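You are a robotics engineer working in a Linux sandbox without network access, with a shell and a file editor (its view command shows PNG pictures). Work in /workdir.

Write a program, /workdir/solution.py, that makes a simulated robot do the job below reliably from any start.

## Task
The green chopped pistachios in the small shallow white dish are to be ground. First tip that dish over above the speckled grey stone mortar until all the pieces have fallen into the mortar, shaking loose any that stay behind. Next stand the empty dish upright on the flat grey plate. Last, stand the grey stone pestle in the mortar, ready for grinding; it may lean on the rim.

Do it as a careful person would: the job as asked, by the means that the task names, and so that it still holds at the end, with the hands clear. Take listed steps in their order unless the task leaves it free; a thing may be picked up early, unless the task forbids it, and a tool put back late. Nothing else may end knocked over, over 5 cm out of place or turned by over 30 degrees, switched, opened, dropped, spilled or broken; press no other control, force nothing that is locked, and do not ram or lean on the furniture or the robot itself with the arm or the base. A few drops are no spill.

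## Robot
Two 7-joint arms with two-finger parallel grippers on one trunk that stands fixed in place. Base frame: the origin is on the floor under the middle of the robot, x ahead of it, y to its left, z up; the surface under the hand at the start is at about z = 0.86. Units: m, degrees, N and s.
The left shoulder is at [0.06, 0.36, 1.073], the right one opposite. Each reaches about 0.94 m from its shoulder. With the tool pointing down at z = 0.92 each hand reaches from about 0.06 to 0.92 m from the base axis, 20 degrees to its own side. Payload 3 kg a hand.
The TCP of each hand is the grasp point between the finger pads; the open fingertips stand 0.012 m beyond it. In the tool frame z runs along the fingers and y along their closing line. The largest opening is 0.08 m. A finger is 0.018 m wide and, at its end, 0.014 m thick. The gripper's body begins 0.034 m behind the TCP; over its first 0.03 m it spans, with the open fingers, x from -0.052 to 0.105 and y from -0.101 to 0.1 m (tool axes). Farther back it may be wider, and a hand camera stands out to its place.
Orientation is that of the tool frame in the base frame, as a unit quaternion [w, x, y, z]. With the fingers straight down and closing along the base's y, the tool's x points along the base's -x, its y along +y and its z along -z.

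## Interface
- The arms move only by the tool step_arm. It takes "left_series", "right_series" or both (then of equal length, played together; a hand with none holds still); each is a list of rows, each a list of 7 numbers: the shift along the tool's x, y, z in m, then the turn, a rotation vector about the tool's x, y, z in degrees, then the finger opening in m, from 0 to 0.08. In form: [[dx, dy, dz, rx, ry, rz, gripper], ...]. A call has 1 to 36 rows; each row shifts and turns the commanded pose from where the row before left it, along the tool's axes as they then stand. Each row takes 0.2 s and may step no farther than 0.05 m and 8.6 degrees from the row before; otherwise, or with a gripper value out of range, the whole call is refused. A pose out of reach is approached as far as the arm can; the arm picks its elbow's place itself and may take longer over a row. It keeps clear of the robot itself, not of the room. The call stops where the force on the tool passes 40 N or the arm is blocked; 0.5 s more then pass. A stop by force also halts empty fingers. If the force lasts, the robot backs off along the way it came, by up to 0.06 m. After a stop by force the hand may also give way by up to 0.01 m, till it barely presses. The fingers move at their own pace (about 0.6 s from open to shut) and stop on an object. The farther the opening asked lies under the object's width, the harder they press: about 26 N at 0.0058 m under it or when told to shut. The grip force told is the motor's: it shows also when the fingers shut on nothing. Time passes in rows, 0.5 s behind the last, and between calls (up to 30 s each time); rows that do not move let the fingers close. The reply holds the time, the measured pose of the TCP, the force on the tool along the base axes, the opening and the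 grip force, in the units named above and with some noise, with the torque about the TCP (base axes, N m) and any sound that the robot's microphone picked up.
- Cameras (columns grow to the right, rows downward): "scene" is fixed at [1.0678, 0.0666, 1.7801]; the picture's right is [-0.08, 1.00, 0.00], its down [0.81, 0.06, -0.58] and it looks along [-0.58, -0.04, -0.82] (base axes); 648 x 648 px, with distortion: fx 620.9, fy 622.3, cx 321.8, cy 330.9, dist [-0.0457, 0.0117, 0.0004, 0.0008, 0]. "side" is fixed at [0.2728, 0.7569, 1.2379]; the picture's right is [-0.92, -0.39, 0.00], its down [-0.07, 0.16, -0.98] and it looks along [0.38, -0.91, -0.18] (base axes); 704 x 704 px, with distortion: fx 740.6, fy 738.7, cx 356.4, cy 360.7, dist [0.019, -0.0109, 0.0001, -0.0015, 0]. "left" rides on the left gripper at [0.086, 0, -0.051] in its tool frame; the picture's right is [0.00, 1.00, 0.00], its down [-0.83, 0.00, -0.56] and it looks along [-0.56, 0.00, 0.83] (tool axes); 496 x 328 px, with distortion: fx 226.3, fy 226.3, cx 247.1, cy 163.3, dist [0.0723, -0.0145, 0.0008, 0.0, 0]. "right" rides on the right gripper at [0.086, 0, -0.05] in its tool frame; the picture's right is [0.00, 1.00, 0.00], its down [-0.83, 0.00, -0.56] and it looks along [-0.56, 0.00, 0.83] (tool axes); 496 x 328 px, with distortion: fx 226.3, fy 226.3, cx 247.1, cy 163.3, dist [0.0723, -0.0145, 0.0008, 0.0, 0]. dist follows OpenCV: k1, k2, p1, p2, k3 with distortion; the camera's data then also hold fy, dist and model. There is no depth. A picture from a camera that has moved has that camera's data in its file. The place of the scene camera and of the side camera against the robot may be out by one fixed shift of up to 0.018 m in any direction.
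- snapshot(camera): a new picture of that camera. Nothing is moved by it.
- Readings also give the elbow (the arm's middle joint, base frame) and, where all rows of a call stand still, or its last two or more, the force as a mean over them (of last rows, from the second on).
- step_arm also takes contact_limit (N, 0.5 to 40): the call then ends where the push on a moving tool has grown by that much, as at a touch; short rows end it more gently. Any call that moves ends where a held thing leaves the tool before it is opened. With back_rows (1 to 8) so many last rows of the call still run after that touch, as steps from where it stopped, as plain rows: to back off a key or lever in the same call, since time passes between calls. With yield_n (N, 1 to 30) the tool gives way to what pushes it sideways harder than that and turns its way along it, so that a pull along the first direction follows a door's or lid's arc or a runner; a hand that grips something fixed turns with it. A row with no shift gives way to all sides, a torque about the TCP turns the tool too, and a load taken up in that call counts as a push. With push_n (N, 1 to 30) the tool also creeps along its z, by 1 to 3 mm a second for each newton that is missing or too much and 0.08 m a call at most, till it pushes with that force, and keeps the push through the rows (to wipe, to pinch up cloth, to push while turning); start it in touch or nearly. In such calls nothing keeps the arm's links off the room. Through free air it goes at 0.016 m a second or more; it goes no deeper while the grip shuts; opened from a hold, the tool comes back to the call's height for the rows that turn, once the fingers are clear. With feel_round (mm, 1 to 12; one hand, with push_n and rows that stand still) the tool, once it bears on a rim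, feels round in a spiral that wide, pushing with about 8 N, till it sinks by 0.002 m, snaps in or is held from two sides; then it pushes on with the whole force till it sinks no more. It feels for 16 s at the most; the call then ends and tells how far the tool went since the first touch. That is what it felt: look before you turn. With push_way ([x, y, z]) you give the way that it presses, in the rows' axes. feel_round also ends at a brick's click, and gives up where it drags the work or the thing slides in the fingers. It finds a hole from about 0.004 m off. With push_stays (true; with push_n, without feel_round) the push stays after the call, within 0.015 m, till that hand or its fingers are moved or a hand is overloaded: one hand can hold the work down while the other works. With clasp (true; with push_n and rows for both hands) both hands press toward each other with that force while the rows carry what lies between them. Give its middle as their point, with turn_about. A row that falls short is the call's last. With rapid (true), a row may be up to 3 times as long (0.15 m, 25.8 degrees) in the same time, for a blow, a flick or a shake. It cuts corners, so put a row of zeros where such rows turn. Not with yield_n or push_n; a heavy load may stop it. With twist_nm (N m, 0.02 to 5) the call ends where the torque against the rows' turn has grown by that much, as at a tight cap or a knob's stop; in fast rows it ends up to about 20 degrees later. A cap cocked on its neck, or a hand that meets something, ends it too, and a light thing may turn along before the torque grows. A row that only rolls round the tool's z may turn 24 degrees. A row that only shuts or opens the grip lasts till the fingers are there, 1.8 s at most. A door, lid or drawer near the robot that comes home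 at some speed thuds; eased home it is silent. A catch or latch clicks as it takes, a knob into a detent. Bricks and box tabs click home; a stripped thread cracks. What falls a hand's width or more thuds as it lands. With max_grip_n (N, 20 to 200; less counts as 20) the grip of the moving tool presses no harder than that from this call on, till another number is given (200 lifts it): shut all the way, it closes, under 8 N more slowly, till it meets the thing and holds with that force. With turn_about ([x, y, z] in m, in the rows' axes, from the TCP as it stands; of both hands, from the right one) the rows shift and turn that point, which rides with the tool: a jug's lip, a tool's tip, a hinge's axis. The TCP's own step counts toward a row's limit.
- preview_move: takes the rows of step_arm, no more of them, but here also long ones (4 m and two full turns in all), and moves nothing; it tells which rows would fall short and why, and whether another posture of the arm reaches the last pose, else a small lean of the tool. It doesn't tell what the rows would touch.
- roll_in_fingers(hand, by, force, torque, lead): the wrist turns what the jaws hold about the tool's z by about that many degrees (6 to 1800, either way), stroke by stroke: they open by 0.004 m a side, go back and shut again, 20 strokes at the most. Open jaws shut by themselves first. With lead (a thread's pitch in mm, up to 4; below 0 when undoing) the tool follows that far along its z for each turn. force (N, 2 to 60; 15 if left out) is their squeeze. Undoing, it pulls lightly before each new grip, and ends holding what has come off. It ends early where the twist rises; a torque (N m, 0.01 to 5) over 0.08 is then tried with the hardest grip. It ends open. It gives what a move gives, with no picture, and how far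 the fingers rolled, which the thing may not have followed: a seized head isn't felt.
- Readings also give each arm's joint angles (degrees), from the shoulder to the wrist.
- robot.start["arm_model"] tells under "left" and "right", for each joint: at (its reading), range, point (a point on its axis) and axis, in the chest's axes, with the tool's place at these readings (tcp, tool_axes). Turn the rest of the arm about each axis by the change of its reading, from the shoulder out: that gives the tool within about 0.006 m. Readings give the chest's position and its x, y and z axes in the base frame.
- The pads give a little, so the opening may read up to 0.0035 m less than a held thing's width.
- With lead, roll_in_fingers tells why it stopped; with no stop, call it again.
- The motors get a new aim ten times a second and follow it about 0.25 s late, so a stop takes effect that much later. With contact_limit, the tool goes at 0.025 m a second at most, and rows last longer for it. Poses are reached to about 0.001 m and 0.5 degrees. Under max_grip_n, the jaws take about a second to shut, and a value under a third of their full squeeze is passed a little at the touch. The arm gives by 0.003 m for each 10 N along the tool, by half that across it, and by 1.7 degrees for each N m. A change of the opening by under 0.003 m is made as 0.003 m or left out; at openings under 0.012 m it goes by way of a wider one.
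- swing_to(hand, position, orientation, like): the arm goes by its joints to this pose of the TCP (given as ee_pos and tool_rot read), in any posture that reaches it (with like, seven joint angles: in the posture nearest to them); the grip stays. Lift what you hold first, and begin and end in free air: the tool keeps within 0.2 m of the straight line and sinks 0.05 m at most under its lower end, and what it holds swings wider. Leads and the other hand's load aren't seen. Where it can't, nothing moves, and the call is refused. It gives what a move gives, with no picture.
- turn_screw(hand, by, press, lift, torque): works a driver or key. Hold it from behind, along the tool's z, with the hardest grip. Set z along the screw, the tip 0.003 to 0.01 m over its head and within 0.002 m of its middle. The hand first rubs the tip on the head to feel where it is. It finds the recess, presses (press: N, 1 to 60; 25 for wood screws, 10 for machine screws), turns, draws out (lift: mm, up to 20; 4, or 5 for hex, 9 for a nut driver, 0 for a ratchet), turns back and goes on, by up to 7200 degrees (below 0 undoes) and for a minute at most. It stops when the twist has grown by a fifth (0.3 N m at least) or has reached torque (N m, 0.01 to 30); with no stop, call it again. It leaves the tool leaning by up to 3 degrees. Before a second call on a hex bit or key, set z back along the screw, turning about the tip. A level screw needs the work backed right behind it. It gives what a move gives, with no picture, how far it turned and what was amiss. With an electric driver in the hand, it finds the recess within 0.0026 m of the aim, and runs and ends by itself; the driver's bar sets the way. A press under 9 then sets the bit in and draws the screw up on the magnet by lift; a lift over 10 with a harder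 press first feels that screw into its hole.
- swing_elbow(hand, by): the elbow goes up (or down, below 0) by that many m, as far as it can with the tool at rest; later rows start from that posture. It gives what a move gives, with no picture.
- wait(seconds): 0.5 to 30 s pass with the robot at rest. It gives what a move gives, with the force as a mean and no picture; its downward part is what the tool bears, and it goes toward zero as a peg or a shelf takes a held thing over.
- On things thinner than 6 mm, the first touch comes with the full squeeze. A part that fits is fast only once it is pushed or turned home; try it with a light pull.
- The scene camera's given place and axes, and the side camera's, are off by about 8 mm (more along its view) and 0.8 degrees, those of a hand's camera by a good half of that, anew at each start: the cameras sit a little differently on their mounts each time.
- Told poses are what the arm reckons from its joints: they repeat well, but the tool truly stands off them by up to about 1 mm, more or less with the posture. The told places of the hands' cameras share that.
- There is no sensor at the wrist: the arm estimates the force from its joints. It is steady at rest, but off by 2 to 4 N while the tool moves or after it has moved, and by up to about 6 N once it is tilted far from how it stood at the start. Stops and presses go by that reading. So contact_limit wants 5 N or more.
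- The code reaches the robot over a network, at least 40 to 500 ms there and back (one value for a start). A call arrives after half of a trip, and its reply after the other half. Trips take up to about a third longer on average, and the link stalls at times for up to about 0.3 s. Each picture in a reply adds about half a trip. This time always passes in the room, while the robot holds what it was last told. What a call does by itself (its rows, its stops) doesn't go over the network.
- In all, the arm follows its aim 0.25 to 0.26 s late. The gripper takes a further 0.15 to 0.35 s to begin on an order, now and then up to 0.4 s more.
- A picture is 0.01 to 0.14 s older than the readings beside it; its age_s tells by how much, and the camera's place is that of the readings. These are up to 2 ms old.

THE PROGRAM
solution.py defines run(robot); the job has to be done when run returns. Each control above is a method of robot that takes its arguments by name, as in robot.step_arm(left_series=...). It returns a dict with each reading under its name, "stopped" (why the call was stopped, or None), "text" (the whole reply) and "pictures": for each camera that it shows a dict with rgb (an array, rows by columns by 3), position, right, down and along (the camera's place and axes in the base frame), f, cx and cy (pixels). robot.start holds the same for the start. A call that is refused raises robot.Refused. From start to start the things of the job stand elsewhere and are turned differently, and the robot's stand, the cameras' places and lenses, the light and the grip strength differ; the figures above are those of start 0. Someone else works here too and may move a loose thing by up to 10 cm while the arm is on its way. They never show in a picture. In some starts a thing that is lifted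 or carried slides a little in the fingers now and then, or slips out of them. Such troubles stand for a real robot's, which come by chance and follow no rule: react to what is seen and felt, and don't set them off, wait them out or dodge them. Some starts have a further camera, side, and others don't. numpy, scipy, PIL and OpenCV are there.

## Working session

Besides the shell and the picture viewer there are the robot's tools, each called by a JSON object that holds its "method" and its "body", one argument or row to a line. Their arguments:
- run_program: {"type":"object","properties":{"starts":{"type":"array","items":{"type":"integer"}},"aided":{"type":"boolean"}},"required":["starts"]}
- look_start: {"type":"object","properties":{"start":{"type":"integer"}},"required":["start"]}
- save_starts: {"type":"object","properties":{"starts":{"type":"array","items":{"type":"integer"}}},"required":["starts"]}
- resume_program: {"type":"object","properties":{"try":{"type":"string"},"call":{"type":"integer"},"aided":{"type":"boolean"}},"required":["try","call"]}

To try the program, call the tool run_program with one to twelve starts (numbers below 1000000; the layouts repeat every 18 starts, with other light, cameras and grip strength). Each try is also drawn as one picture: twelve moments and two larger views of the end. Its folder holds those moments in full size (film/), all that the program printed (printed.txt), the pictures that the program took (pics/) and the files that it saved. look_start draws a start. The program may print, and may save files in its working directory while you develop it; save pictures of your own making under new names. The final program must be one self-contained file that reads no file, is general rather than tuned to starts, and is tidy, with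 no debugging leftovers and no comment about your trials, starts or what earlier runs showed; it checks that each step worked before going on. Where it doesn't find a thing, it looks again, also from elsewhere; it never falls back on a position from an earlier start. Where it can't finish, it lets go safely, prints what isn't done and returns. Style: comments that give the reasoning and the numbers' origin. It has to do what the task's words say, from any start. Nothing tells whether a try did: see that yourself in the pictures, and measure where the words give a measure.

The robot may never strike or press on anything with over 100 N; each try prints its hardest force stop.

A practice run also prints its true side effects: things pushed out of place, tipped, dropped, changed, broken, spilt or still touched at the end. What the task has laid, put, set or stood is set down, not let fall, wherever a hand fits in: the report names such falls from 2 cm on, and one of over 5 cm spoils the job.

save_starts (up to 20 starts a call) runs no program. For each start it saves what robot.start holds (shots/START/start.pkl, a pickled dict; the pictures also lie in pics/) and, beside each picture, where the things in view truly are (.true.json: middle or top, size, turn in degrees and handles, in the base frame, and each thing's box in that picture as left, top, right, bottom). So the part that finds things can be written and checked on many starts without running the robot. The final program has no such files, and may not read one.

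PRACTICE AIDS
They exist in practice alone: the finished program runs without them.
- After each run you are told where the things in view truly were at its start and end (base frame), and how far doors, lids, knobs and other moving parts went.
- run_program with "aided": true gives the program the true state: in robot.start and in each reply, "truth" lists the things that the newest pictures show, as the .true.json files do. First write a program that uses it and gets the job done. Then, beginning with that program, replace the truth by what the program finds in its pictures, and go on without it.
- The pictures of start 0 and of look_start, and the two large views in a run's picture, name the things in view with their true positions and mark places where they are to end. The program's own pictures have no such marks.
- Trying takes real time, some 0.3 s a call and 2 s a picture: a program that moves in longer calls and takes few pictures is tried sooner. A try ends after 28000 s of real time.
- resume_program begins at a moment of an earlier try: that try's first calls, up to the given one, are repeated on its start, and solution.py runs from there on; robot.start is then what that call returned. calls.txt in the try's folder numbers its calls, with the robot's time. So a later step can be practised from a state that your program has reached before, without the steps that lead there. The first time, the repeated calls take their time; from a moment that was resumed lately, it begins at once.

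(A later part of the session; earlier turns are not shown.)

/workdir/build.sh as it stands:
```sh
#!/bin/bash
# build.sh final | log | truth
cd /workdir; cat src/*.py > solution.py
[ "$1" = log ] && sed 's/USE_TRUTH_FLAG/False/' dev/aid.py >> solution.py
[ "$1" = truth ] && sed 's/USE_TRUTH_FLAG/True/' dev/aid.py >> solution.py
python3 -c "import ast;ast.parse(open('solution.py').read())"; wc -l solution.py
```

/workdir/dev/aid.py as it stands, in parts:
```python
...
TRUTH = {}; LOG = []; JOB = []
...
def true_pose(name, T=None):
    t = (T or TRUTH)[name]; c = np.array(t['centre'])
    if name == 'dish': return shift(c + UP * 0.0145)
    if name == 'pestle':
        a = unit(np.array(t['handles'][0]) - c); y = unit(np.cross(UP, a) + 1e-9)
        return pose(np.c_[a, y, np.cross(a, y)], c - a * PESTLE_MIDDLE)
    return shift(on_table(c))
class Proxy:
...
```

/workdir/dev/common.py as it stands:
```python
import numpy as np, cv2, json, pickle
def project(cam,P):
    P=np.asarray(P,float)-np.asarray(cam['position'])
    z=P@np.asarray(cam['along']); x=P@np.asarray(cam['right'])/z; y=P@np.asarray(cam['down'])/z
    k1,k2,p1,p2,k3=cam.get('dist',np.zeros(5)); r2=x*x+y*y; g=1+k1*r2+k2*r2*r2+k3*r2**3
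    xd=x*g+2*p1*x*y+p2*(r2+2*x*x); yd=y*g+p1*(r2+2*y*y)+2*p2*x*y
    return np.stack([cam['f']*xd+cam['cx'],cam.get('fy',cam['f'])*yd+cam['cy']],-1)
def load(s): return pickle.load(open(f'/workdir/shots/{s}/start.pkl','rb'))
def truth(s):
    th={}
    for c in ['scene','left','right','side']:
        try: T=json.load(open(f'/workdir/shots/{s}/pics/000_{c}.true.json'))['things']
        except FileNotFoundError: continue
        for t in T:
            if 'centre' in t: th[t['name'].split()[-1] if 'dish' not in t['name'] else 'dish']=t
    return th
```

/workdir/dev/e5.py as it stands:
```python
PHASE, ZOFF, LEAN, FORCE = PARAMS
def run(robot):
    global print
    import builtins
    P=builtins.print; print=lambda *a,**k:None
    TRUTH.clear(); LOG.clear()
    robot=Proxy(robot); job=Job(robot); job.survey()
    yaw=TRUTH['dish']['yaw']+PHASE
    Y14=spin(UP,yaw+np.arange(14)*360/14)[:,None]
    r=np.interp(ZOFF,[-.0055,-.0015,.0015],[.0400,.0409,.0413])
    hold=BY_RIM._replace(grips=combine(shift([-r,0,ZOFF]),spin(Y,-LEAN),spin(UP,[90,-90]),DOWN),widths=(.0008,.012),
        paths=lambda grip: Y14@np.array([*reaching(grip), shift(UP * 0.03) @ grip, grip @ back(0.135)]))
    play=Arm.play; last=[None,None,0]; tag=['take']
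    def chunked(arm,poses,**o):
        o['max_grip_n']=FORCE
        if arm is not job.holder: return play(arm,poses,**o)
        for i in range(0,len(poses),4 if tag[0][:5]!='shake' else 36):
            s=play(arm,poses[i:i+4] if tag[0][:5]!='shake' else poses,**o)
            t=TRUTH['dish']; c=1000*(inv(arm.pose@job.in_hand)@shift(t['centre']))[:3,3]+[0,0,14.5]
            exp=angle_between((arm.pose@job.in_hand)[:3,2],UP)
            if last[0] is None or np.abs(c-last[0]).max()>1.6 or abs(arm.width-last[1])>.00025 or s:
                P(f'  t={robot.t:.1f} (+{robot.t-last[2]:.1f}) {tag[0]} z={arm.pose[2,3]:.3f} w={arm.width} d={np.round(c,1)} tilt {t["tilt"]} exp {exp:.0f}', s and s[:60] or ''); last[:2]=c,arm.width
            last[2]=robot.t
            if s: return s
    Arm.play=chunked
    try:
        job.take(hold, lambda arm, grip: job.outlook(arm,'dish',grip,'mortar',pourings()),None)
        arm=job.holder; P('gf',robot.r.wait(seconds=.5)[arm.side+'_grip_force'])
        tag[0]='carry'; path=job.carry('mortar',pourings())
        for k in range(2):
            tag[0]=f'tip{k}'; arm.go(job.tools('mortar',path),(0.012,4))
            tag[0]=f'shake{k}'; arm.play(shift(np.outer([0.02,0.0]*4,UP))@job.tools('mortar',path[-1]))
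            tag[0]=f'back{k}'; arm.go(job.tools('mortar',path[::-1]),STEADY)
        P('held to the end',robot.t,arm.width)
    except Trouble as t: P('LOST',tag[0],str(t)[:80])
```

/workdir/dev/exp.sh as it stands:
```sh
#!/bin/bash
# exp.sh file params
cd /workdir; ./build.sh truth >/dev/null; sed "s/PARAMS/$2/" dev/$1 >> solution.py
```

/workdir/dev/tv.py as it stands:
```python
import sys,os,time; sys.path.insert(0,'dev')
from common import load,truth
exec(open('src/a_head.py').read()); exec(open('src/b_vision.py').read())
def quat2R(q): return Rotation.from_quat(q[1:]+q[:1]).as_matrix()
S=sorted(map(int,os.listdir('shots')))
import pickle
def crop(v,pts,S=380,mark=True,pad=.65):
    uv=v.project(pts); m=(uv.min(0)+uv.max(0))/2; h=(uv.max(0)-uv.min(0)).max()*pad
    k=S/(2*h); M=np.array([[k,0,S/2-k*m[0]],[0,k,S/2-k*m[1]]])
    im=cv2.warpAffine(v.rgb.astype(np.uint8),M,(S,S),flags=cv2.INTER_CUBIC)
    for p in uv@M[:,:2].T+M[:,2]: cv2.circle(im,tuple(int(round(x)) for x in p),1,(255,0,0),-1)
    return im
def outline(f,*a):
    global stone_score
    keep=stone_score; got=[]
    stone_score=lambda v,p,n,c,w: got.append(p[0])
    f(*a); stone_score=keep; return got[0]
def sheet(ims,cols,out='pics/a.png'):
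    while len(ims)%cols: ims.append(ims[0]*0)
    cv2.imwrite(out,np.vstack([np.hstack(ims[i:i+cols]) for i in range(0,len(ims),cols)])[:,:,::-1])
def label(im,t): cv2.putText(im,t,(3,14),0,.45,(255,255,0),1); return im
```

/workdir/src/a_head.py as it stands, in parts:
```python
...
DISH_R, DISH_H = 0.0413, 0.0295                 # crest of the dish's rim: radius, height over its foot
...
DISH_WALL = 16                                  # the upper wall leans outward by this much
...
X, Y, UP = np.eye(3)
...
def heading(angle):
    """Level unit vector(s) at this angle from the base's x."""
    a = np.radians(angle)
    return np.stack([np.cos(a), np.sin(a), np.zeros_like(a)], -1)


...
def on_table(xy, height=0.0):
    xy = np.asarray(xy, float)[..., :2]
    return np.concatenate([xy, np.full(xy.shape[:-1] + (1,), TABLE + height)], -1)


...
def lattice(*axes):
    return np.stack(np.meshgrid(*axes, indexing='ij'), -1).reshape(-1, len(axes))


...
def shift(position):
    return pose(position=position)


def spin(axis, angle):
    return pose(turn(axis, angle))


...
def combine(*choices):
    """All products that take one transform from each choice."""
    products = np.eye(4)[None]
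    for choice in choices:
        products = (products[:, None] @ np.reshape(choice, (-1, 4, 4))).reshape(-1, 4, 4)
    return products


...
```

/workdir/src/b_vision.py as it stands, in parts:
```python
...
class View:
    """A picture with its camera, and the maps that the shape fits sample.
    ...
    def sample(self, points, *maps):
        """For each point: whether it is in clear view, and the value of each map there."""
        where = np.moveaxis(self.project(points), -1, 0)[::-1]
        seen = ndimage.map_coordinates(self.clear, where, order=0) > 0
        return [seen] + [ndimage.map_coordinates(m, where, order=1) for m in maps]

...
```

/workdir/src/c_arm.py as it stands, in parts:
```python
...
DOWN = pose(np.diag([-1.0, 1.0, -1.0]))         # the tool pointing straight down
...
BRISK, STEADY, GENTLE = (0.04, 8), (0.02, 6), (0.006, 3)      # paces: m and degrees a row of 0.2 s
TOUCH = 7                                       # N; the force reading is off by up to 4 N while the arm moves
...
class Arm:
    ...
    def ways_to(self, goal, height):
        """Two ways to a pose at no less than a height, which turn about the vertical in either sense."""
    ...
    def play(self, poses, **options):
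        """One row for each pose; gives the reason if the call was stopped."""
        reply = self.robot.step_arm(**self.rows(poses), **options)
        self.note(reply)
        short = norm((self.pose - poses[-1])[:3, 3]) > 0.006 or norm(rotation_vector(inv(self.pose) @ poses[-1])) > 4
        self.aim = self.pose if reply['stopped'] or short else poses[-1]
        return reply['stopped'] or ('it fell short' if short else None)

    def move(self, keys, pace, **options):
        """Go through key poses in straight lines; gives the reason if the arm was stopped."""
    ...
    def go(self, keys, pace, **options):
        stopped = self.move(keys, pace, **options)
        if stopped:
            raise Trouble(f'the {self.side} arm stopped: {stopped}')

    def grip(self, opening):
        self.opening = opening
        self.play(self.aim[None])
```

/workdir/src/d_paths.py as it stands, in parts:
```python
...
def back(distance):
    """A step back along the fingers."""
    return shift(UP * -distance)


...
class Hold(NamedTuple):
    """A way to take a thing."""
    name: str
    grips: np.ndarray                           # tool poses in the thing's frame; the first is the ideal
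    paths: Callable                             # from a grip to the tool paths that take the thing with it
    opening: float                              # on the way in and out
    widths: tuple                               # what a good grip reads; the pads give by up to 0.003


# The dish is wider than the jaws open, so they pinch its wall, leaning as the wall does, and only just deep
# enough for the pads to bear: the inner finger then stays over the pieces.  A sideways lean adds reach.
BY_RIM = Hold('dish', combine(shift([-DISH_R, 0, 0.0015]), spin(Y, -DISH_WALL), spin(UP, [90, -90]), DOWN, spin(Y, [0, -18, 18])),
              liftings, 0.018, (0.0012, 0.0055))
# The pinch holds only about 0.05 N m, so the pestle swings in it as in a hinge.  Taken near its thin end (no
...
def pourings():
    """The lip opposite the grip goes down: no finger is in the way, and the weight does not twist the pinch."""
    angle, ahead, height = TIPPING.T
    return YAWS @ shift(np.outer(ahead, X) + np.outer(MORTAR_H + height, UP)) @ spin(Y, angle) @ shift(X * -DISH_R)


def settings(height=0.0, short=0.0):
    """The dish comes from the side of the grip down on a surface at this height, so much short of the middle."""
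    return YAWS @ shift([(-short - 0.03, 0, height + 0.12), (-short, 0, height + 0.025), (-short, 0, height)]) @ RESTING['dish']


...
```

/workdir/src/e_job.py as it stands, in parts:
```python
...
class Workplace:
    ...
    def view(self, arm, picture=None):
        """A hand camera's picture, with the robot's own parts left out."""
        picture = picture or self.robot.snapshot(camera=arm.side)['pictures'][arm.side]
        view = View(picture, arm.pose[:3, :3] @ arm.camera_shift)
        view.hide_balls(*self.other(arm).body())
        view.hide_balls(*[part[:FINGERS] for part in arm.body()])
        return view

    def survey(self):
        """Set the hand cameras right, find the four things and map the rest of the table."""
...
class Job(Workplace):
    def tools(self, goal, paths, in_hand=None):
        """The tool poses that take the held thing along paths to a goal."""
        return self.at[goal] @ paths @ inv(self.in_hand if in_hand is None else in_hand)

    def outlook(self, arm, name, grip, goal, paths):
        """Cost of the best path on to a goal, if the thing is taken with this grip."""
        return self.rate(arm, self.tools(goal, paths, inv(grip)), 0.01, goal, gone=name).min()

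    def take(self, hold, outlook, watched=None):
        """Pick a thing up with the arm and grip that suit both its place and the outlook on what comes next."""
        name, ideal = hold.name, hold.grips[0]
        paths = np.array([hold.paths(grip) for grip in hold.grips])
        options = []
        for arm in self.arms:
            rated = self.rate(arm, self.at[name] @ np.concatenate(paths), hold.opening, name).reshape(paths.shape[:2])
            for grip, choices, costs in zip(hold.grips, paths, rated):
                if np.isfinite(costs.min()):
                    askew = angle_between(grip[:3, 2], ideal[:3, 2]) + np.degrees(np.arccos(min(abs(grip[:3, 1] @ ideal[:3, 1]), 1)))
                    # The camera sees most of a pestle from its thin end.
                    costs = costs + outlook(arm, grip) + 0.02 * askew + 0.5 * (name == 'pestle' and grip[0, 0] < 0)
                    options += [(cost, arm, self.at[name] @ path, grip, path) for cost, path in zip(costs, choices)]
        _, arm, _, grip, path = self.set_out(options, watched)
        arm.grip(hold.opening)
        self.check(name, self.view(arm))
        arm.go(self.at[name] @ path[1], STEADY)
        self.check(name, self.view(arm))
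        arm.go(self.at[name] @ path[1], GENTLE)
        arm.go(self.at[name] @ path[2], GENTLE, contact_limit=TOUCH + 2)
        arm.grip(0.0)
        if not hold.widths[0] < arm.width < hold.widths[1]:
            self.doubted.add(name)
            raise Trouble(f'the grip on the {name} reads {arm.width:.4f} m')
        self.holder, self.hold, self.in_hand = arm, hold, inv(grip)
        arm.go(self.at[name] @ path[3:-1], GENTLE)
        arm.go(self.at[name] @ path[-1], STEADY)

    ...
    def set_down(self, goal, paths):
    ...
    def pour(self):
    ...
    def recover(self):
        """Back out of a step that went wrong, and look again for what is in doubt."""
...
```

```bash
cd /workdir
cat > /tmp/fill.py <<'EOF'
exec(open('dev/tv.py').read())
res=[]
for s in S:
    st=load(s); T=truth(s); v=View(st['pictures']['scene']); c=np.array(T['dish']['centre'])
    P=c+np.c_[lattice(np.arange(-.06,.06,.001),np.arange(-.06,.06,.001)),np.zeros(120*120)]
    g=v.sample(P,v.green)[1]; res.append((np.sqrt((g>.5).sum()/np.pi),s,crop(v,c+heading(np.arange(0,360,90.))*.05,S=200)))
res.sort(key=lambda r:-r[0]); print([(s,round(r,1)) for r,s,_ in res])
sheet([label(im,str(s)) for _,s,im in res[:12]+res[-6:]],6)
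EOF
python3 /tmp/fill.py
```

```text
[(34, np.float64(28.5)), (8, np.float64(28.3)), (31, np.float64(28.2)), (14, np.float64(28.0)), (35, np.float64(28.0)), (29, np.float64(27.9)), (50, np.float64(27.9)), (30056, np.float64(27.5)), (25, np.float64(27.3)), (16, np.float64(27.3)), (15, np.float64(27.2)), (13, np.float64(27.1)), (30, np.float64(27.1)), (17, np.float64(27.0)), (43, np.float64(27.0)), (36, np.float64(26.9)), (41, np.float64(26.6)), (33, np.float64(26.3)), (47, np.float64(26.3)), (38, np.float64(26.2)), (42, np.float64(26.2)), (4, np.float64(26.2)), (49, np.float64(26.0)), (23, np.float64(25.9)), (32, np.float64(25.9)), (1, np.float64(25.9)), (26, np.float64(25.7)), (11, np.float64(25.6)), (53, np.float64(25.2)), (1054, np.float64(25.1)), (22, np.float64(24.9)), (20, np.float64(24.9)), (2055, np.float64(24.9)), (18, np.float64(24.8)), (27, np.float64(24.7)), (44, np.float64(24.6)), (9, np.float64(24.5)), (12, np.float64(24.5)), (24, np.float64(24.5)), (39, np.float64(24.5)), (45, np.float64(24.5)), (37, np.float64(24.3)), (52, np.float64(24.3)), (6, np.float64(24.2)), (40, np.float64(24.1)), (2, np.float64(24.1)), (19, np.float64(24.0)), (48, np.float64(24.0)), (51, np.float64(24.0)), (0, np.float64(23.9)), (400057, np.float64(23.8)), (46, np.float64(23.7)), (21, np.float64(23.6)), (7, np.float64(22.3)), (5, np.float64(21.8)), (10, np.float64(21.8)), (28, np.float64(20.9)), (3, np.float64(18.2))]
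```

View /workdir/pics/a.png

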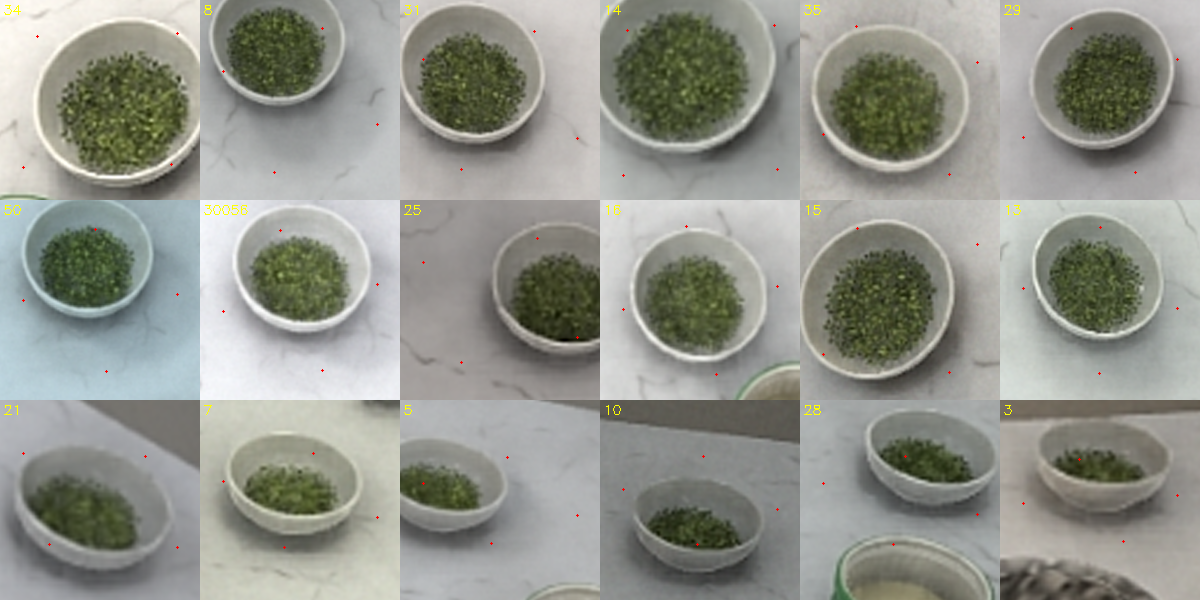

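```bash
cd /workdir && cat > dev/e6.py <<'EOF'

def run(robot):
    global print
    import builtins
    P=builtins.print; print=lambda *a,**k:None
    TRUTH.clear(); LOG.clear()
    robot=Proxy(robot); job=Job(robot); job.survey(); arm=job.arms[0]
    def series(tag):
        first=True
        for az,z,op in PARAMS:
            d=shift(np.array(TRUTH['dish']['centre'])+UP*.0145)@spin(UP,az*1.)
            g=d@shift([-DISH_R,0,.0015])@spin(Y,-16)@spin(UP,-90)@DOWN
            deep=g@back(z-.891)
            if first: arm.go(g@back(.13),BRISK); first=False
            arm.grip(.018); arm.go(g@back(.03),STEADY); arm.go(g,GENTLE); w0=None
            if op<.018: arm.grip(0.); w0=arm.width; arm.grip(op)
            w1=arm.width; arm.go(deep,GENTLE); arm.grip(0.); t=TRUTH['dish']
            P(tag,az,z,op,'w',w0,w1,arm.width,'tilt',t['tilt'],'moved',np.round(1000*(np.array(t['centre'])+UP*.0145-d[:3,3])),'phase',round((az-t['yaw']+12.86)%25.714-12.86))
            if arm.width>.006: job.view(arm)
            arm.grip(.018); arm.move(g@back(.03),STEADY)
        arm.move(g@back(.13),STEADY)
    series('full')
    job.at['dish']=true_pose('dish'); job.at['spot']=shift(on_table(TRUTH['dish']['centre']))
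    job.pour(); job.set_down('spot',settings())
    arm.go(arm.ways_to(arm.rest,1.05)[0],BRISK)
    series('empty')
EOF
dev/exp.sh e6.py "[(-60,.887,.018),(-45,.885,.018),(-30,.882,.018),(-75,.887,.008),(-52,.885,.008),(-38,.882,.008),(-20,.885,.008)]"
```

```text
(no output)
```

{"method": "run_program", "body": {
  "starts": [8,2],
  "aided": true
}}

```text
start 8: the program crashed; ended at 147 s after 103 calls; force stops 1, the hardest at 40 N; side effects: none; picture: runs/011_start8/film.png
truly, at the start (base frame, m): dish of chopped pistachios middle [0.727, 0.062, 0.875], turned 16.0 degrees; mortar middle [0.565, -0.019, 0.905], turned 82.0 degrees; side plate middle [0.558, -0.267, 0.87], turned -122.0 degrees; pestle middle [0.583, 0.19, 0.879], turned -17.0 degrees; mortar top [0.565, -0.019, 0.884], turned 82.0 degrees
truly, at the end (base frame, m): dish of chopped pistachios middle [0.73, 0.052, 0.875], turned 7.0 degrees; mortar middle [0.565, -0.019, 0.905], turned 82.0 degrees; side plate middle [0.558, -0.267, 0.87], turned -122.0 degrees; pestle middle [0.583, 0.19, 0.879], turned -17.0 degrees; ramekin of semolina middle [0.92, 0.06, 0.883], turned -90.0 degrees; pinch bowl middle [0.863, -0.161, 0.881], turned -90.0 degrees; fluted ramekin middle [0.937, -0.13, 0.879], turned -90.0 degrees; small bowl middle [1.031, -0.155, 0.888], turned -90.0 degrees; mixing bowl middle [0.9, -0.35, 0.919], turned -90.0 degrees
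truly, parts that move: utensil drawer slides from 0 (shut) to 340 (open) mm: 0 at the start, 0 to 0 on the way, 0 at the end
full -60 0.887 0.018 w None 0.0176 0.0045 tilt 1 moved [-1. -1.  0.] phase 3
full -45 0.885 0.018 w None 0.0185 0.0042 tilt 1 moved [ 0. -1.  0.] phase -6
full -30 0.882 0.018 w None 0.0182 0.0098 tilt 0 moved [0. 0. 0.] phase 9
full -75 0.887 0.008 w 0.0035 0.007 0.0036 tilt 1 moved [ 0. -1.  0.] phase -9
full -52 0.885 0.008 w 0.0029 0.0078 0.0034 tilt 1 moved [ 0. -1.  0.] phase -12
full -38 0.882 0.008 w 0.0043 0.0085 0.009 tilt 11 moved [ 0. -2.  4.] phase 4
full -20 0.885 0.008 w 0.0043 0.0088 0.0046 tilt 1 moved [ 1. -1.  0.] phase -1
Traceback (most recent call last):
  File "solution.py", line 1248, in run
    series('empty')
    ~~~~~~^^^^^^^^^
  File "solution.py", line 1237, in series
    arm.grip(.018); arm.go(g@back(.03),STEADY); arm.go(g,GENTLE); w0=None
                    ~~~~~~^^^^^^^^^^^^^^^^^^^^
  File "solution.py", line 611, in go
    raise Trouble(f'the {self.side} arm stopped: {stopped}')
<run_path>.Trouble: the left arm stopped: stopped in row 5 (right hand): the force on the tool passed its limit at 40 N (the readings are from after the stop); the commanded pose is now the measured one

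start 2: the program ran to its end; ended at 252 s after 162 calls; force stops 0; side effects: none; picture: runs/011_start2/film.png
truly, at the start (base frame, m): dish of chopped pistachios middle [0.871, 0.272, 0.875], turned 4.0 degrees; mortar middle [0.602, 0.093, 0.905], turned 108.0 degrees; side plate middle [0.652, -0.226, 0.87], turned -101.0 degrees; pestle middle [0.581, 0.333, 0.879], turned -28.0 degrees; mortar top [0.602, 0.093, 0.884], turned 108.0 degrees
truly, at the end (base frame, m): dish of chopped pistachios middle [0.822, 0.242, 0.875], turned 5.0 degrees; mortar middle [0.602, 0.093, 0.905], turned 108.0 degrees; side plate middle [0.652, -0.226, 0.87], turned -101.0 degrees; pestle middle [0.581, 0.333, 0.879], turned -28.0 degrees; mortar top [0.602, 0.093, 0.884], turned 108.0 degrees; ramekin of semolina middle [0.97, 0.11, 0.883], turned -90.0 degrees; ramekin of gram flour middle [1.09, 0.12, 0.883], turned -90.0 degrees; kitchen scale tare button middle [1.134, 0.245, 0.879], slid to -0.0 (shut 0.0, open 0.002); pinch bowl middle [0.913, -0.111, 0.881], turned -90.0 degrees; fluted ramekin middle [0.987, -0.08, 0.879], turned -90.0 degrees
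truly, parts that move: kitchen scale tare button slides from 0 (shut) to 2 (open) mm: -0 at the start, -0 to -0 on the way, -0 at the end; utensil drawer slides from 0 (shut) to 340 (open) mm: 0 at the start, 0 to 0 on the way, 0 at the end
full -60 0.887 0.018 w None 0.0176 0.0078 tilt 0 moved [ 0. -1.  0.] phase -13
full -45 0.885 0.018 w None 0.0179 0.0095 tilt 1 moved [ 0. -1.  0.] phase 4
full -30 0.882 0.018 w None 0.0185 0.0104 tilt 2 moved [ 0. -1.  1.] phase -5
full -75 0.887 0.008 w 0.0042 0.0087 0.0045 tilt 1 moved [ 0. -2.  0.] phase 1
full -52 0.885 0.008 w 0.0042 0.0087 0.0045 tilt 1 moved [ 1. -2.  1.] phase -2
full -38 0.882 0.008 w 0.0028 0.0073 0.0031 tilt 1 moved [ 2. -2.  1.] phase -12
full -20 0.885 0.008 w 0.0039 0.0078 0.0039 tilt 1 moved [ 1. -1.  0.] phase 6
empty -60 0.887 0.018 w None 0.0179 0.0 tilt 0 moved [-55. -10.   0.] phase 4
empty -45 0.885 0.018 w None 0.0179 0.0095 tilt 1 moved [ 0. -1.  0.] phase -7
empty -30 0.882 0.018 w None 0.0174 0.0098 tilt 2 moved [ 0. -1.  1.] phase 11
empty -75 0.887 0.008 w 0.0036 0.007 0.0036 tilt 1 moved [ 0. -2.  0.] phase -8
empty -52 0.885 0.008 w 0.0031 0.0084 0.0031 tilt 2 moved [ 1. -2.  1.] phase -10
empty -38 0.882 0.008 w 0.0039 0.0078 0.0042 tilt 2 moved [ 2. -3.  1.] phase 6
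empty -20 0.885 0.008 w 0.0042 0.0084 0.0045 tilt 2 moved [ 1. -1.  1.] phase 1
```

```bash
cd /workdir && ls runs/011_start2/pics/*.png | tr '\n' ' '; cat dev/mont.py; grep -n snapshot runs/011_start2/calls.txt | tr '\n' ' '
```

```text
runs/011_start2/pics/000_left.png runs/011_start2/pics/000_right.png runs/011_start2/pics/000_scene.png runs/011_start2/pics/000_side.png runs/011_start2/pics/009_left.png runs/011_start2/pics/018_left.png runs/011_start2/pics/028_left.png runs/011_start2/pics/084_left.png runs/011_start2/pics/087_left.png runs/011_start2/pics/093_left.png runs/011_start2/pics/094_right.png runs/011_start2/pics/098_left.png runs/011_start2/pics/099_right.png runs/011_start2/pics/101_left.png runs/011_start2/pics/102_right.png runs/011_start2/pics/107_left.png runs/011_start2/pics/109_left.png runs/011_start2/pics/112_left.png runs/011_start2/pics/113_right.png runs/011_start2/pics/116_left.png runs/011_start2/pics/119_left.png runs/011_start2/pics/141_left.png runs/011_start2/pics/150_left.png import sys,glob
from PIL import Image, ImageDraw
# mont.py out cols scale crop(or -) files...
out,cols,sc,crop=sys.argv[1],int(sys.argv[2]),float(sys.argv[3]),sys.argv[4]
ims=[]
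for f in sys.argv[5:]:
    im=Image.open(f).convert('RGB')
    if crop!='-': im=im.crop(eval(crop))
    im=im.resize((int(im.width*sc),int(im.height*sc)),Image.BICUBIC); ImageDraw.Draw(im).text((3,3),'/'.join(f.split('/')[1::2])[:40],fill=(255,0,0)); ims.append(im)
W=max(i.width for i in ims);H=max(i.height for i in ims)
M=Image.new('RGB',(W*cols,H*((len(ims)+cols-1)//cols)))
for k,i in enumerate(ims): M.paste(i,((k%cols)*W,(k//cols)*H))
M.save(out)
7:7 13.1 s snapshot 15:15 22.9 s snapshot 23:23 33.4 s snapshot 68:68 99.5 s snapshot 70:70 101.9 s snapshot 75:75 110.0 s snapshot 76:76 110.5 s snapshot 79:79 116.2 s snapshot 80:80 116.7 s snapshot 82:82 121.7 s snapshot 83:83 122.2 s snapshot 86:86 132.3 s snapshot 88:88 135.1 s snapshot 90:90 141.5 s snapshot 91:91 142.0 s snapshot 94:94 147.6 s snapshot 96:96 149.9 s snapshot 115:115 185.4 s snapshot 123:123 195.9 s snapshot 
```

```bash
cd /workdir/runs/011_start2/pics && python3 ../../../dev/mont.py ../../../pics/a.png 3 1.6 "(120,40,380,290)" 009_left.png 028_left.png 101_left.png 107_left.png 141_left.png 150_left.png
```

```text
(no output)
```

View /workdir/pics/a.png

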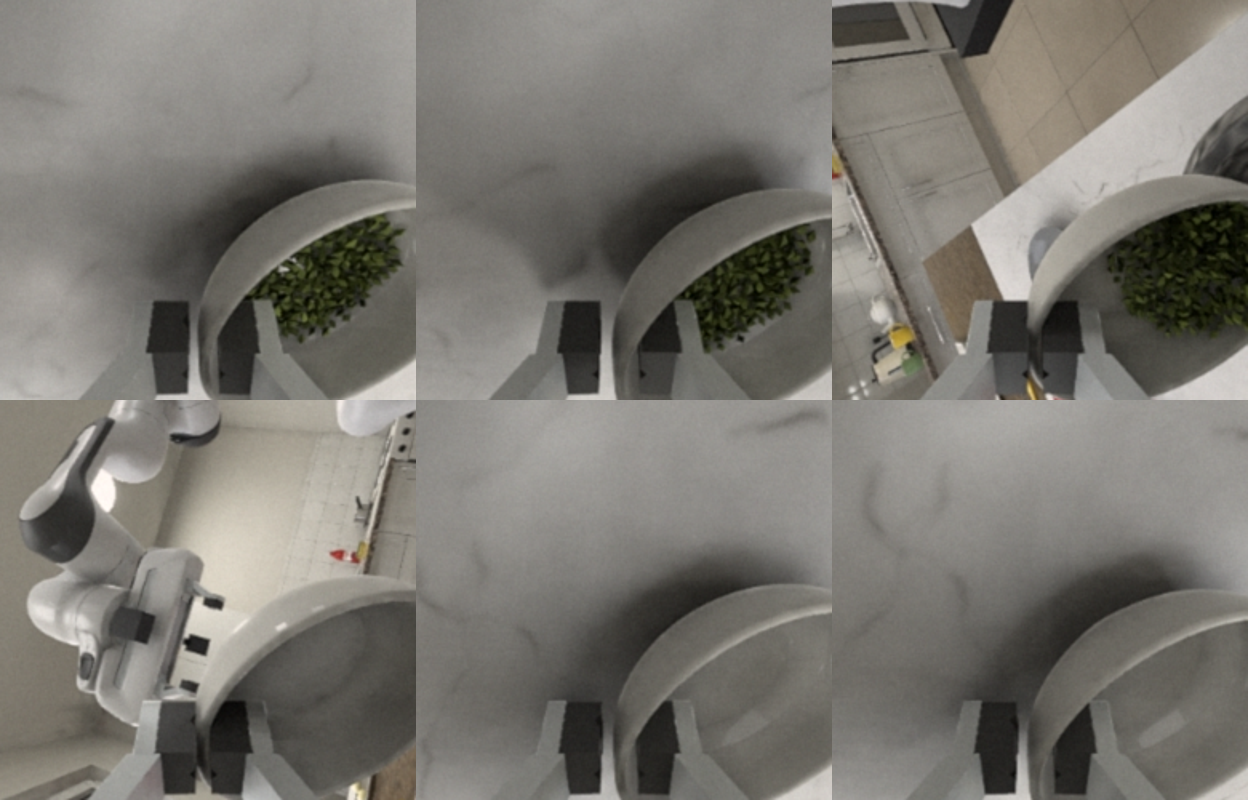

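```bash
cd /workdir
python3 - <<'EOF'
import re
p='/workdir/src/d_paths.py'; s=open(p).read()
s=s.replace("""    widths: tuple                               # what a good grip reads; the pads give by up to 0.003
""","""    widths: tuple                               # what a good grip reads; the pads give by up to 0.003
    seating: float = 0.0                        # the last part of the way in, made after a first pinch
""")
s=s.replace("""combine(shift([-DISH_R, 0, 0.0015]), spin(Y, -DISH_WALL), spin(UP, [90, -90]), DOWN, spin(Y, [0, -18, 18])),
              liftings, 0.018, (0.0012, 0.0055))""","""combine(shift([-DISH_R, 0, 0.0015]), spin(Y, -DISH_WALL), spin(UP, [90, -90]), DOWN, back(-0.006),
                              spin(Y, [0, -18, 18])), liftings, 0.018, (0.0012, 0.0055), 0.006)""")
open(p,'w').write(s)
p='/workdir/src/e_job.py'; s=open(p).read()
s=s.replace("""        arm.go(self.at[name] @ path[2], GENTLE, contact_limit=TOUCH + 2)
        arm.grip(0.0)
""","""        arm.go(self.at[name] @ path[2] @ back(hold.seating), GENTLE, contact_limit=TOUCH + 2)
        arm.grip(0.0)
        if hold.seating and hold.widths[0] < arm.width < hold.widths[1]:
            arm.grip(arm.width + 0.004)
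            arm.go(self.at[name] @ path[2], GENTLE)
            arm.grip(0.0)
""")
open(p,'w').write(s)
p='/workdir/dev/e5.py'; s=open(p).read()
s=s.replace("    r=np.interp(ZOFF,[-.0055,-.0015,.0015],[.0400,.0409,.0413])\n","")
s=s.replace("combine(shift([-r,0,ZOFF]),spin(Y,-LEAN),spin(UP,[90,-90]),DOWN),widths=(.0008,.012),","combine(shift([-DISH_R,0,.0015]),spin(Y,-LEAN),spin(UP,[90,-90]),DOWN,back(-ZOFF)),seating=ZOFF,")
s=s.replace("""        job.take(hold, lambda arm, grip: job.outlook(arm,'dish',grip,'mortar',pourings()),None)
""","""        for _ in range(3):
            try:
                last[0]=None; job.take(hold, lambda arm, grip: job.outlook(arm,'dish',grip,'mortar',pourings()),None); break
            except Trouble as t: P('retry',str(t)[:70]); job.recover()
""")
open(p,'w').write(s)
EOF
dev/exp.sh e5.py "12.86, .006, 16, 200"
```

```text
(no output)
```

{"method": "run_program", "body": {
  "starts": [0,6,3,1,5,7],
  "aided": true
}}

```text
start 0: the program ran to its end; ended at 133 s after 80 calls; force stops 0; side effects: pistachio dish was dropped, not set down; picture: runs/012_start0/film.png
truly, at the start (base frame, m): dish of chopped pistachios middle [0.782, 0.055, 0.875], turned 9.0 degrees; mortar middle [0.546, 0.083, 0.905], turned 17.0 degrees; side plate middle [0.545, -0.225, 0.87], turned 159.0 degrees; pestle middle [0.776, 0.217, 0.879], turned 166.0 degrees; mortar top [0.546, 0.083, 0.884], turned 17.0 degrees
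truly, at the end (base frame, m): dish of chopped pistachios middle [0.546, 0.083, 0.901], turned 119.0 degrees; mortar middle [0.546, 0.083, 0.905], turned 17.0 degrees; side plate middle [0.545, -0.225, 0.87], turned 159.0 degrees; pestle middle [0.776, 0.217, 0.879], turned 166.0 degrees; mortar top [0.546, 0.083, 0.884], turned 17.0 degrees; utensil drawer middle [0.663, 0.01, 0.742], slid to 0.0 (shut 0.0, open 0.34); pinch bowl middle [0.863, -0.061, 0.881], turned -90.0 degrees; mixing bowl middle [0.9, -0.25, 0.919], turned -90.0 degrees; fluted ramekin middle [0.937, -0.03, 0.879], turned -90.0 degrees; ramekin of semolina middle [0.92, 0.16, 0.883], turned -90.0 degrees
truly, parts that move: utensil drawer slides from 0 (shut) to 340 (open) mm: 0 at the start, 0 to 0 on the way, 0 at the end
  t=20.3 (+20.3) take z=0.909 w=0.0027 d=[ 0.6  0.5 -5. ] tilt 0 exp 0 
  t=23.1 (+1.8) take z=0.981 w=0.0 d=[-18.5  -1.3 -96. ] tilt 0 exp 0 stopped in row 4 (left hand): the held thing left the tool; 
retry the left arm stopped: stopped in row 4 (left hand): the held thing lef
  t=49.7 (+26.6) take z=0.909 w=0.003 d=[ 0.  -0.  -4.7] tilt 0 exp 0 
  t=52.6 (+1.8) take z=0.981 w=0.0027 d=[ 1.3 -0.  -8.4] tilt 0 exp 0 
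  t=53.9 (+1.3) take z=1.015 w=0.0024 d=[ 0.7 -0.4 -9. ] tilt 0 exp 0 
gf 25.6
  t=81.3 (+1.8) tip0 z=1.044 w=0.0022 d=[  2.2   0.4 -11.6] tilt 58 exp 58 
  t=91.9 (+2.1) shake0 z=1.091 w=0.0 d=[135.1   0.7  93.3] tilt 1 exp 128 stopped in row 6 (left hand): the held thing left the tool; 
  t=93.7 (+1.8) back0 z=1.074 w=0.0 d=[ 1.258e+02 -1.000e-01  6.130e+01] tilt 1 exp 114 
  t=95.4 (+1.7) back0 z=1.061 w=0.0 d=[117.8   0.   31.2] tilt 1 exp 95 
  t=97.1 (+1.7) back0 z=1.051 w=0.0 d=[113.3  -0.2   4.4] tilt 1 exp 75 
  t=98.9 (+1.8) back0 z=1.043 w=0.0 d=[105.3  -0.3 -29.3] tilt 1 exp 55 
  t=100.6 (+1.7) back0 z=1.031 w=0.0 d=[ 81.3   0.3 -63.1] tilt 1 exp 35 
  t=102.3 (+1.7) back0 z=1.020 w=0.0 d=[ 44.6   0.  -88.7] tilt 1 exp 15 
  t=103.9 (+1.6) back0 z=1.011 w=0.0 d=[ 11.2   0.2 -98.6] tilt 1 exp 0 
  t=105.6 (+1.7) tip1 z=1.020 w=0.0 d=[ 43.2   0.9 -90.4] tilt 1 exp 14 
  t=107.3 (+1.7) tip1 z=1.028 w=0.0 d=[ 73.6   0.7 -73. ] tilt 1 exp 29 
  t=109.0 (+1.7) tip1 z=1.037 w=0.0 d=[ 94.   -0.1 -51.7] tilt 1 exp 43 
  t=110.7 (+1.7) tip1 z=1.046 w=0.0 d=[109.   -0.2 -25.1] tilt 1 exp 58 
  t=112.4 (+1.7) tip1 z=1.051 w=0.0 d=[114.6  -0.4   2.8] tilt 1 exp 74 
  t=114.1 (+1.7) tip1 z=1.056 w=0.0 d=[115.4  -0.2  24.2] tilt 1 exp 90 
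  t=115.8 (+1.7) tip1 z=1.070 w=0.0 d=[ 1.25e+02 -1.00e-01  4.77e+01] tilt 1 exp 105 
  t=117.5 (+1.7) tip1 z=1.078 w=0.0 d=[128.5   1.   70. ] tilt 1 exp 118 
  t=119.0 (+1.5) tip1 z=1.087 w=0.0 d=[133.   -0.5  90.5] tilt 1 exp 128 
  t=123.3 (+1.8) back1 z=1.072 w=0.0 d=[126.   -0.5  54. ] tilt 1 exp 109 
  t=125.0 (+1.7) back1 z=1.056 w=0.0 d=[115.4   0.2  24. ] tilt 1 exp 90 
  t=126.7 (+1.7) back1 z=1.050 w=0.0 d=[113.9   0.   -2.8] tilt 1 exp 70 
  t=128.4 (+1.7) back1 z=1.041 w=0.0 d=[103.    0.7 -37.8] tilt 1 exp 50 
  t=130.1 (+1.7) back1 z=1.029 w=0.0 d=[ 75.5  -0.3 -70.7] tilt 1 exp 30 
  t=131.8 (+1.7) back1 z=1.017 w=0.0 d=[ 34.3  -0.2 -94.8] tilt 1 exp 10 
  t=133.1 (+1.3) back1 z=1.012 w=0.0 d=[  11.6    0.7 -100.6] tilt 1 exp 0 
held to the end 133.1 0.0

start 6: the program ran to its end; ended at 118 s after 61 calls; force stops 0; side effects: pistachio dish is still touched; picture: runs/012_start6/film.png
truly, at the start (base frame, m): dish of chopped pistachios middle [0.819, 0.074, 0.875], turned -20.0 degrees; mortar middle [0.638, 0.018, 0.905], turned 175.0 degrees; side plate middle [0.605, -0.3, 0.87], turned -173.0 degrees; pestle middle [0.876, 0.247, 0.879], turned -159.0 degrees; mortar top [0.638, 0.018, 0.884], turned 175.0 degrees
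truly, at the end (base frame, m): dish of chopped pistachios middle [0.634, 0.01, 0.987], turned 99.0 degrees; mortar middle [0.638, 0.018, 0.905], turned 175.0 degrees; side plate middle [0.605, -0.3, 0.87], turned -173.0 degrees; pestle middle [0.876, 0.247, 0.879], turned -159.0 degrees; mortar top [0.638, 0.018, 0.884], turned 175.0 degrees; utensil drawer middle [0.713, -0.04, 0.742], slid to 0.0 (shut 0.0, open 0.34); pinch bowl middle [0.913, -0.111, 0.881], turned -90.0 degrees; fluted ramekin middle [0.987, -0.08, 0.879], turned -90.0 degrees; ramekin of semolina middle [0.97, 0.11, 0.883], turned -90.0 degrees; mixing bowl middle [0.95, -0.3, 0.919], turned -90.0 degrees
truly, parts that move: utensil drawer slides from 0 (shut) to 340 (open) mm: 0 at the start, 0 to 0 on the way, 0 at the end; kitchen scale tare button slides from 0 (shut) to 2 (open) mm: -0 at the start, -0 to -0 on the way, -0 at the end
  t=23.9 (+23.9) take z=0.909 w=0.0027 d=[-0.2  0.2 -2.8] tilt 0 exp 0 
gf 38.9
  t=71.0 (+2.9) shake0 z=1.087 w=0.0019 d=[  2.3   0.1 -10.9] tilt 127 exp 128 
  t=83.9 (+1.5) back0 z=1.011 w=0.0017 d=[  3.2  -0.5 -14. ] tilt 1 exp 0 
  t=100.5 (+1.6) tip1 z=1.088 w=0.0017 d=[  1.5   0.3 -13.9] tilt 128 exp 128 
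  t=112.4 (+2.7) back1 z=1.041 w=0.0017 d=[  3.4   0.  -13.3] tilt 50 exp 50 
held to the end 117.5 0.0017

start 3: the program ran to its end; ended at 37 s after 27 calls; force stops 0; side effects: none; picture: runs/012_start3/film.png
truly, at the start (base frame, m): dish of chopped pistachios middle [0.85, 0.273, 0.875], turned -162.0 degrees; mortar middle [0.74, 0.001, 0.905], turned -70.0 degrees; side plate middle [0.55, -0.383, 0.87], turned -101.0 degrees; pestle middle [0.555, 0.139, 0.879], turned 59.0 degrees
truly, at the end (base frame, m): dish of chopped pistachios middle [0.744, 0.006, 0.904], turned 40.0 degrees; mortar middle [0.74, 0.001, 0.905], turned -70.0 degrees; side plate middle [0.55, -0.383, 0.87], turned -101.0 degrees; pestle middle [0.555, 0.139, 0.879], turned 59.0 degrees; ramekin of semolina middle [0.92, 0.06, 0.883], turned -90.0 degrees; pinch bowl middle [0.863, -0.161, 0.881], turned -90.0 degrees; fluted ramekin middle [0.937, -0.13, 0.879], turned -90.0 degrees; ramekin of gram flour middle [1.04, 0.07, 0.883], turned -90.0 degrees; mixing bowl middle [0.9, -0.35, 0.919], turned -90.0 degrees; kitchen scale tare button middle [1.084, 0.195, 0.879], slid to -0.0 (shut 0.0, open 0.002); small bowl middle [1.03, -0.155, 0.888], turned -90.0 degrees; place mat middle [0.96, -0.366, 0.861], its own corners [[0.72, -0.2, 0.862], [0.72, -0.533, 0.862], [1.2, -0.533, 0.862], [1.2, -0.2, 0.862]], 100% lying open
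truly, parts that move: kitchen scale tare button slides from 0 (shut) to 2 (open) mm: -0 at the start, -0 to -0 on the way, -0 at the end
  t=16.4 (+16.4) take z=0.909 w=0.0025 d=[  2.2   0.  -12.3] tilt 2 exp 0 
  t=17.3 (+0.9) take z=0.915 w=0.0022 d=[  2.1  -0.1 -12.1] tilt 2 exp 0 
gf 26.9
  t=34.0 (+1.4) carry z=1.019 w=0.0022 d=[  2.5  -0.4 -15.3] tilt 3 exp 0 
  t=37.0 (+1.5) carry z=1.019 w=0.0 d=[ 20.9 -12.6 -98.6] tilt 35 exp 0 stopped in row 4 (left hand): the held thing left the tool; 
LOST carry the left arm stopped: stopped in row 4 (left hand): the held thing left the tool

start 1: the program ran to its end; ended at 82 s after 61 calls; force stops 0; side effects: pistachio dish is still touched; picture: runs/012_start1/film.png
truly, at the start (base frame, m): dish of chopped pistachios middle [0.902, 0.285, 0.875], turned 21.0 degrees; mortar middle [0.542, 0.06, 0.905], turned -108.0 degrees; side plate middle [0.542, -0.156, 0.87], turned -80.0 degrees; pestle middle [0.706, 0.179, 0.879], turned -96.0 degrees; mortar top [0.542, 0.06, 0.884], turned -108.0 degrees
truly, at the end (base frame, m): dish of chopped pistachios middle [0.536, 0.053, 0.993], turned 32.0 degrees; mortar middle [0.542, 0.06, 0.905], turned -108.0 degrees; side plate middle [0.542, -0.156, 0.87], turned -80.0 degrees; pestle middle [0.706, 0.179, 0.879], turned -96.0 degrees; utensil drawer middle [0.663, -0.04, 0.742], slid to 0.0 (shut 0.0, open 0.34); pinch bowl middle [0.863, -0.111, 0.881], turned -90.0 degrees; ramekin of semolina middle [0.92, 0.11, 0.883], turned -90.0 degrees
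truly, parts that move: kitchen scale tare button slides from 0 (shut) to 2 (open) mm: -0 at the start, -0 to -0 on the way, -0 at the end; utensil drawer slides from 0 (shut) to 340 (open) mm: 0 at the start, 0 to 0 on the way, 0 at the end
  t=15.7 (+15.7) take z=0.910 w=0.0027 d=[ 0.8  0.4 -3.6] tilt 0 exp 0 
  t=17.8 (+1.4) take z=0.982 w=0.0023 d=[ 1.6  0.5 -8.5] tilt 0 exp 0 
gf 43.9
held to the end 81.9 0.0023

start 5: the program ran to its end; ended at 88 s after 58 calls; force stops 0; side effects: pistachio dish is still touched; picture: runs/012_start5/film.png
truly, at the start (base frame, m): dish of chopped pistachios middle [0.818, 0.208, 0.875], turned 172.0 degrees; mortar middle [0.606, 0.013, 0.905], turned -178.0 degrees; side plate middle [0.544, -0.257, 0.87], turned -168.0 degrees; pestle middle [0.749, 0.064, 0.879], turned -74.0 degrees; mortar top [0.606, 0.013, 0.884], turned -178.0 degrees
truly, at the end (base frame, m): dish of chopped pistachios middle [0.6, 0.003, 0.995], turned -133.0 degrees; mortar middle [0.606, 0.013, 0.905], turned -178.0 degrees; side plate middle [0.544, -0.257, 0.87], turned -168.0 degrees; pestle middle [0.749, 0.064, 0.879], turned -74.0 degrees; pinch bowl middle [0.863, -0.161, 0.881], turned -90.0 degrees; ramekin of semolina middle [0.92, 0.06, 0.883], turned -90.0 degrees; fluted ramekin middle [0.937, -0.13, 0.879], turned -90.0 degrees; mixing bowl middle [0.9, -0.35, 0.919], turned -90.0 degrees
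truly, parts that move: kitchen scale tare button slides from 0 (shut) to 2 (open) mm: -0 at the start, -0 to -0 on the way, -0 at the end; utensil drawer slides from 0 (shut) to 340 (open) mm: 0 at the start, 0 to 0 on the way, 0 at the end
  t=17.6 (+17.6) take z=0.908 w=0.003 d=[ 0.  -0.7 -4.3] tilt 0 exp 0 
  t=21.2 (+1.1) take z=1.014 w=0.0026 d=[-0.4 -0.  -4.5] tilt 0 exp 0 
gf 33.1
  t=55.5 (+1.5) back0 z=1.049 w=0.0026 d=[ 1.2  0.  -3.8] tilt 70 exp 70 
  t=62.6 (+1.5) tip1 z=1.019 w=0.0026 d=[-0.7  0.6 -4.7] tilt 14 exp 14 
  t=71.8 (+1.6) tip1 z=1.070 w=0.0026 d=[ 1.2 -0.1 -3.8] tilt 105 exp 105 
held to the end 87.5 0.0026

start 7: the program ran to its end; ended at 82 s after 58 calls; force stops 0; side effects: pistachio dish is still touched; picture: runs/012_start7/film.png
truly, at the start (base frame, m): dish of chopped pistachios middle [0.764, 0.158, 0.875], turned 7.0 degrees; mortar middle [0.6, 0.083, 0.905], turned 178.0 degrees; side plate middle [0.593, -0.269, 0.87], turned 72.0 degrees; pestle middle [0.859, 0.324, 0.879], turned 24.0 degrees; mortar top [0.6, 0.083, 0.884], turned 178.0 degrees
truly, at the end (base frame, m): dish of chopped pistachios middle [0.593, 0.076, 0.991], turned 109.0 degrees; mortar middle [0.6, 0.083, 0.905], turned 178.0 degrees; side plate middle [0.593, -0.269, 0.87], turned 72.0 degrees; pestle middle [0.859, 0.324, 0.879], turned 24.0 degrees; utensil drawer middle [0.663, -0.04, 0.742], slid to 0.0 (shut 0.0, open 0.34); pinch bowl middle [0.863, -0.111, 0.881], turned -90.0 degrees; ramekin of semolina middle [0.92, 0.11, 0.883], turned -90.0 degrees; fluted ramekin middle [0.937, -0.08, 0.879], turned -90.0 degrees; mixing bowl middle [0.9, -0.3, 0.919], turned -90.0 degrees
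truly, parts that move: utensil drawer slides from 0 (shut) to 340 (open) mm: 0 at the start, 0 to 0 on the way, 0 at the end; kitchen scale tare button slides from 0 (shut) to 2 (open) mm: -0 at the start, -0 to -0 on the way, -0 at the end
  t=18.2 (+18.2) take z=0.909 w=0.0031 d=[-0.  -0.4 -3.9] tilt 1 exp 0 
gf 41.0
  t=34.9 (+1.4) tip0 z=1.019 w=0.0028 d=[ 0.1  0.3 -3.6] tilt 14 exp 14 
  t=73.0 (+2.2) shake1 z=1.087 w=0.0022 d=[ 1.5  0.5 -9.4] tilt 127 exp 128 
held to the end 82.2 0.0022
```

```bash
cd /workdir
python3 - <<'EOF'
p='/workdir/dev/e5.py'; s=open(p).read()
s=s.replace("seating=ZOFF,","seating=0,")
s=s.replace("tag[0]=f'shake{k}'; arm.play(","tag[0]=f'shake{k}'; arm.go(")
s=s.replace("job.tools('mortar',path[-1]))","job.tools('mortar',path[-1]),(.021,3))")
open(p,'w').write(s)
EOF
dev/exp.sh e5.py "12.86, .0012, 16, 20"
```

```text
(no output)
```

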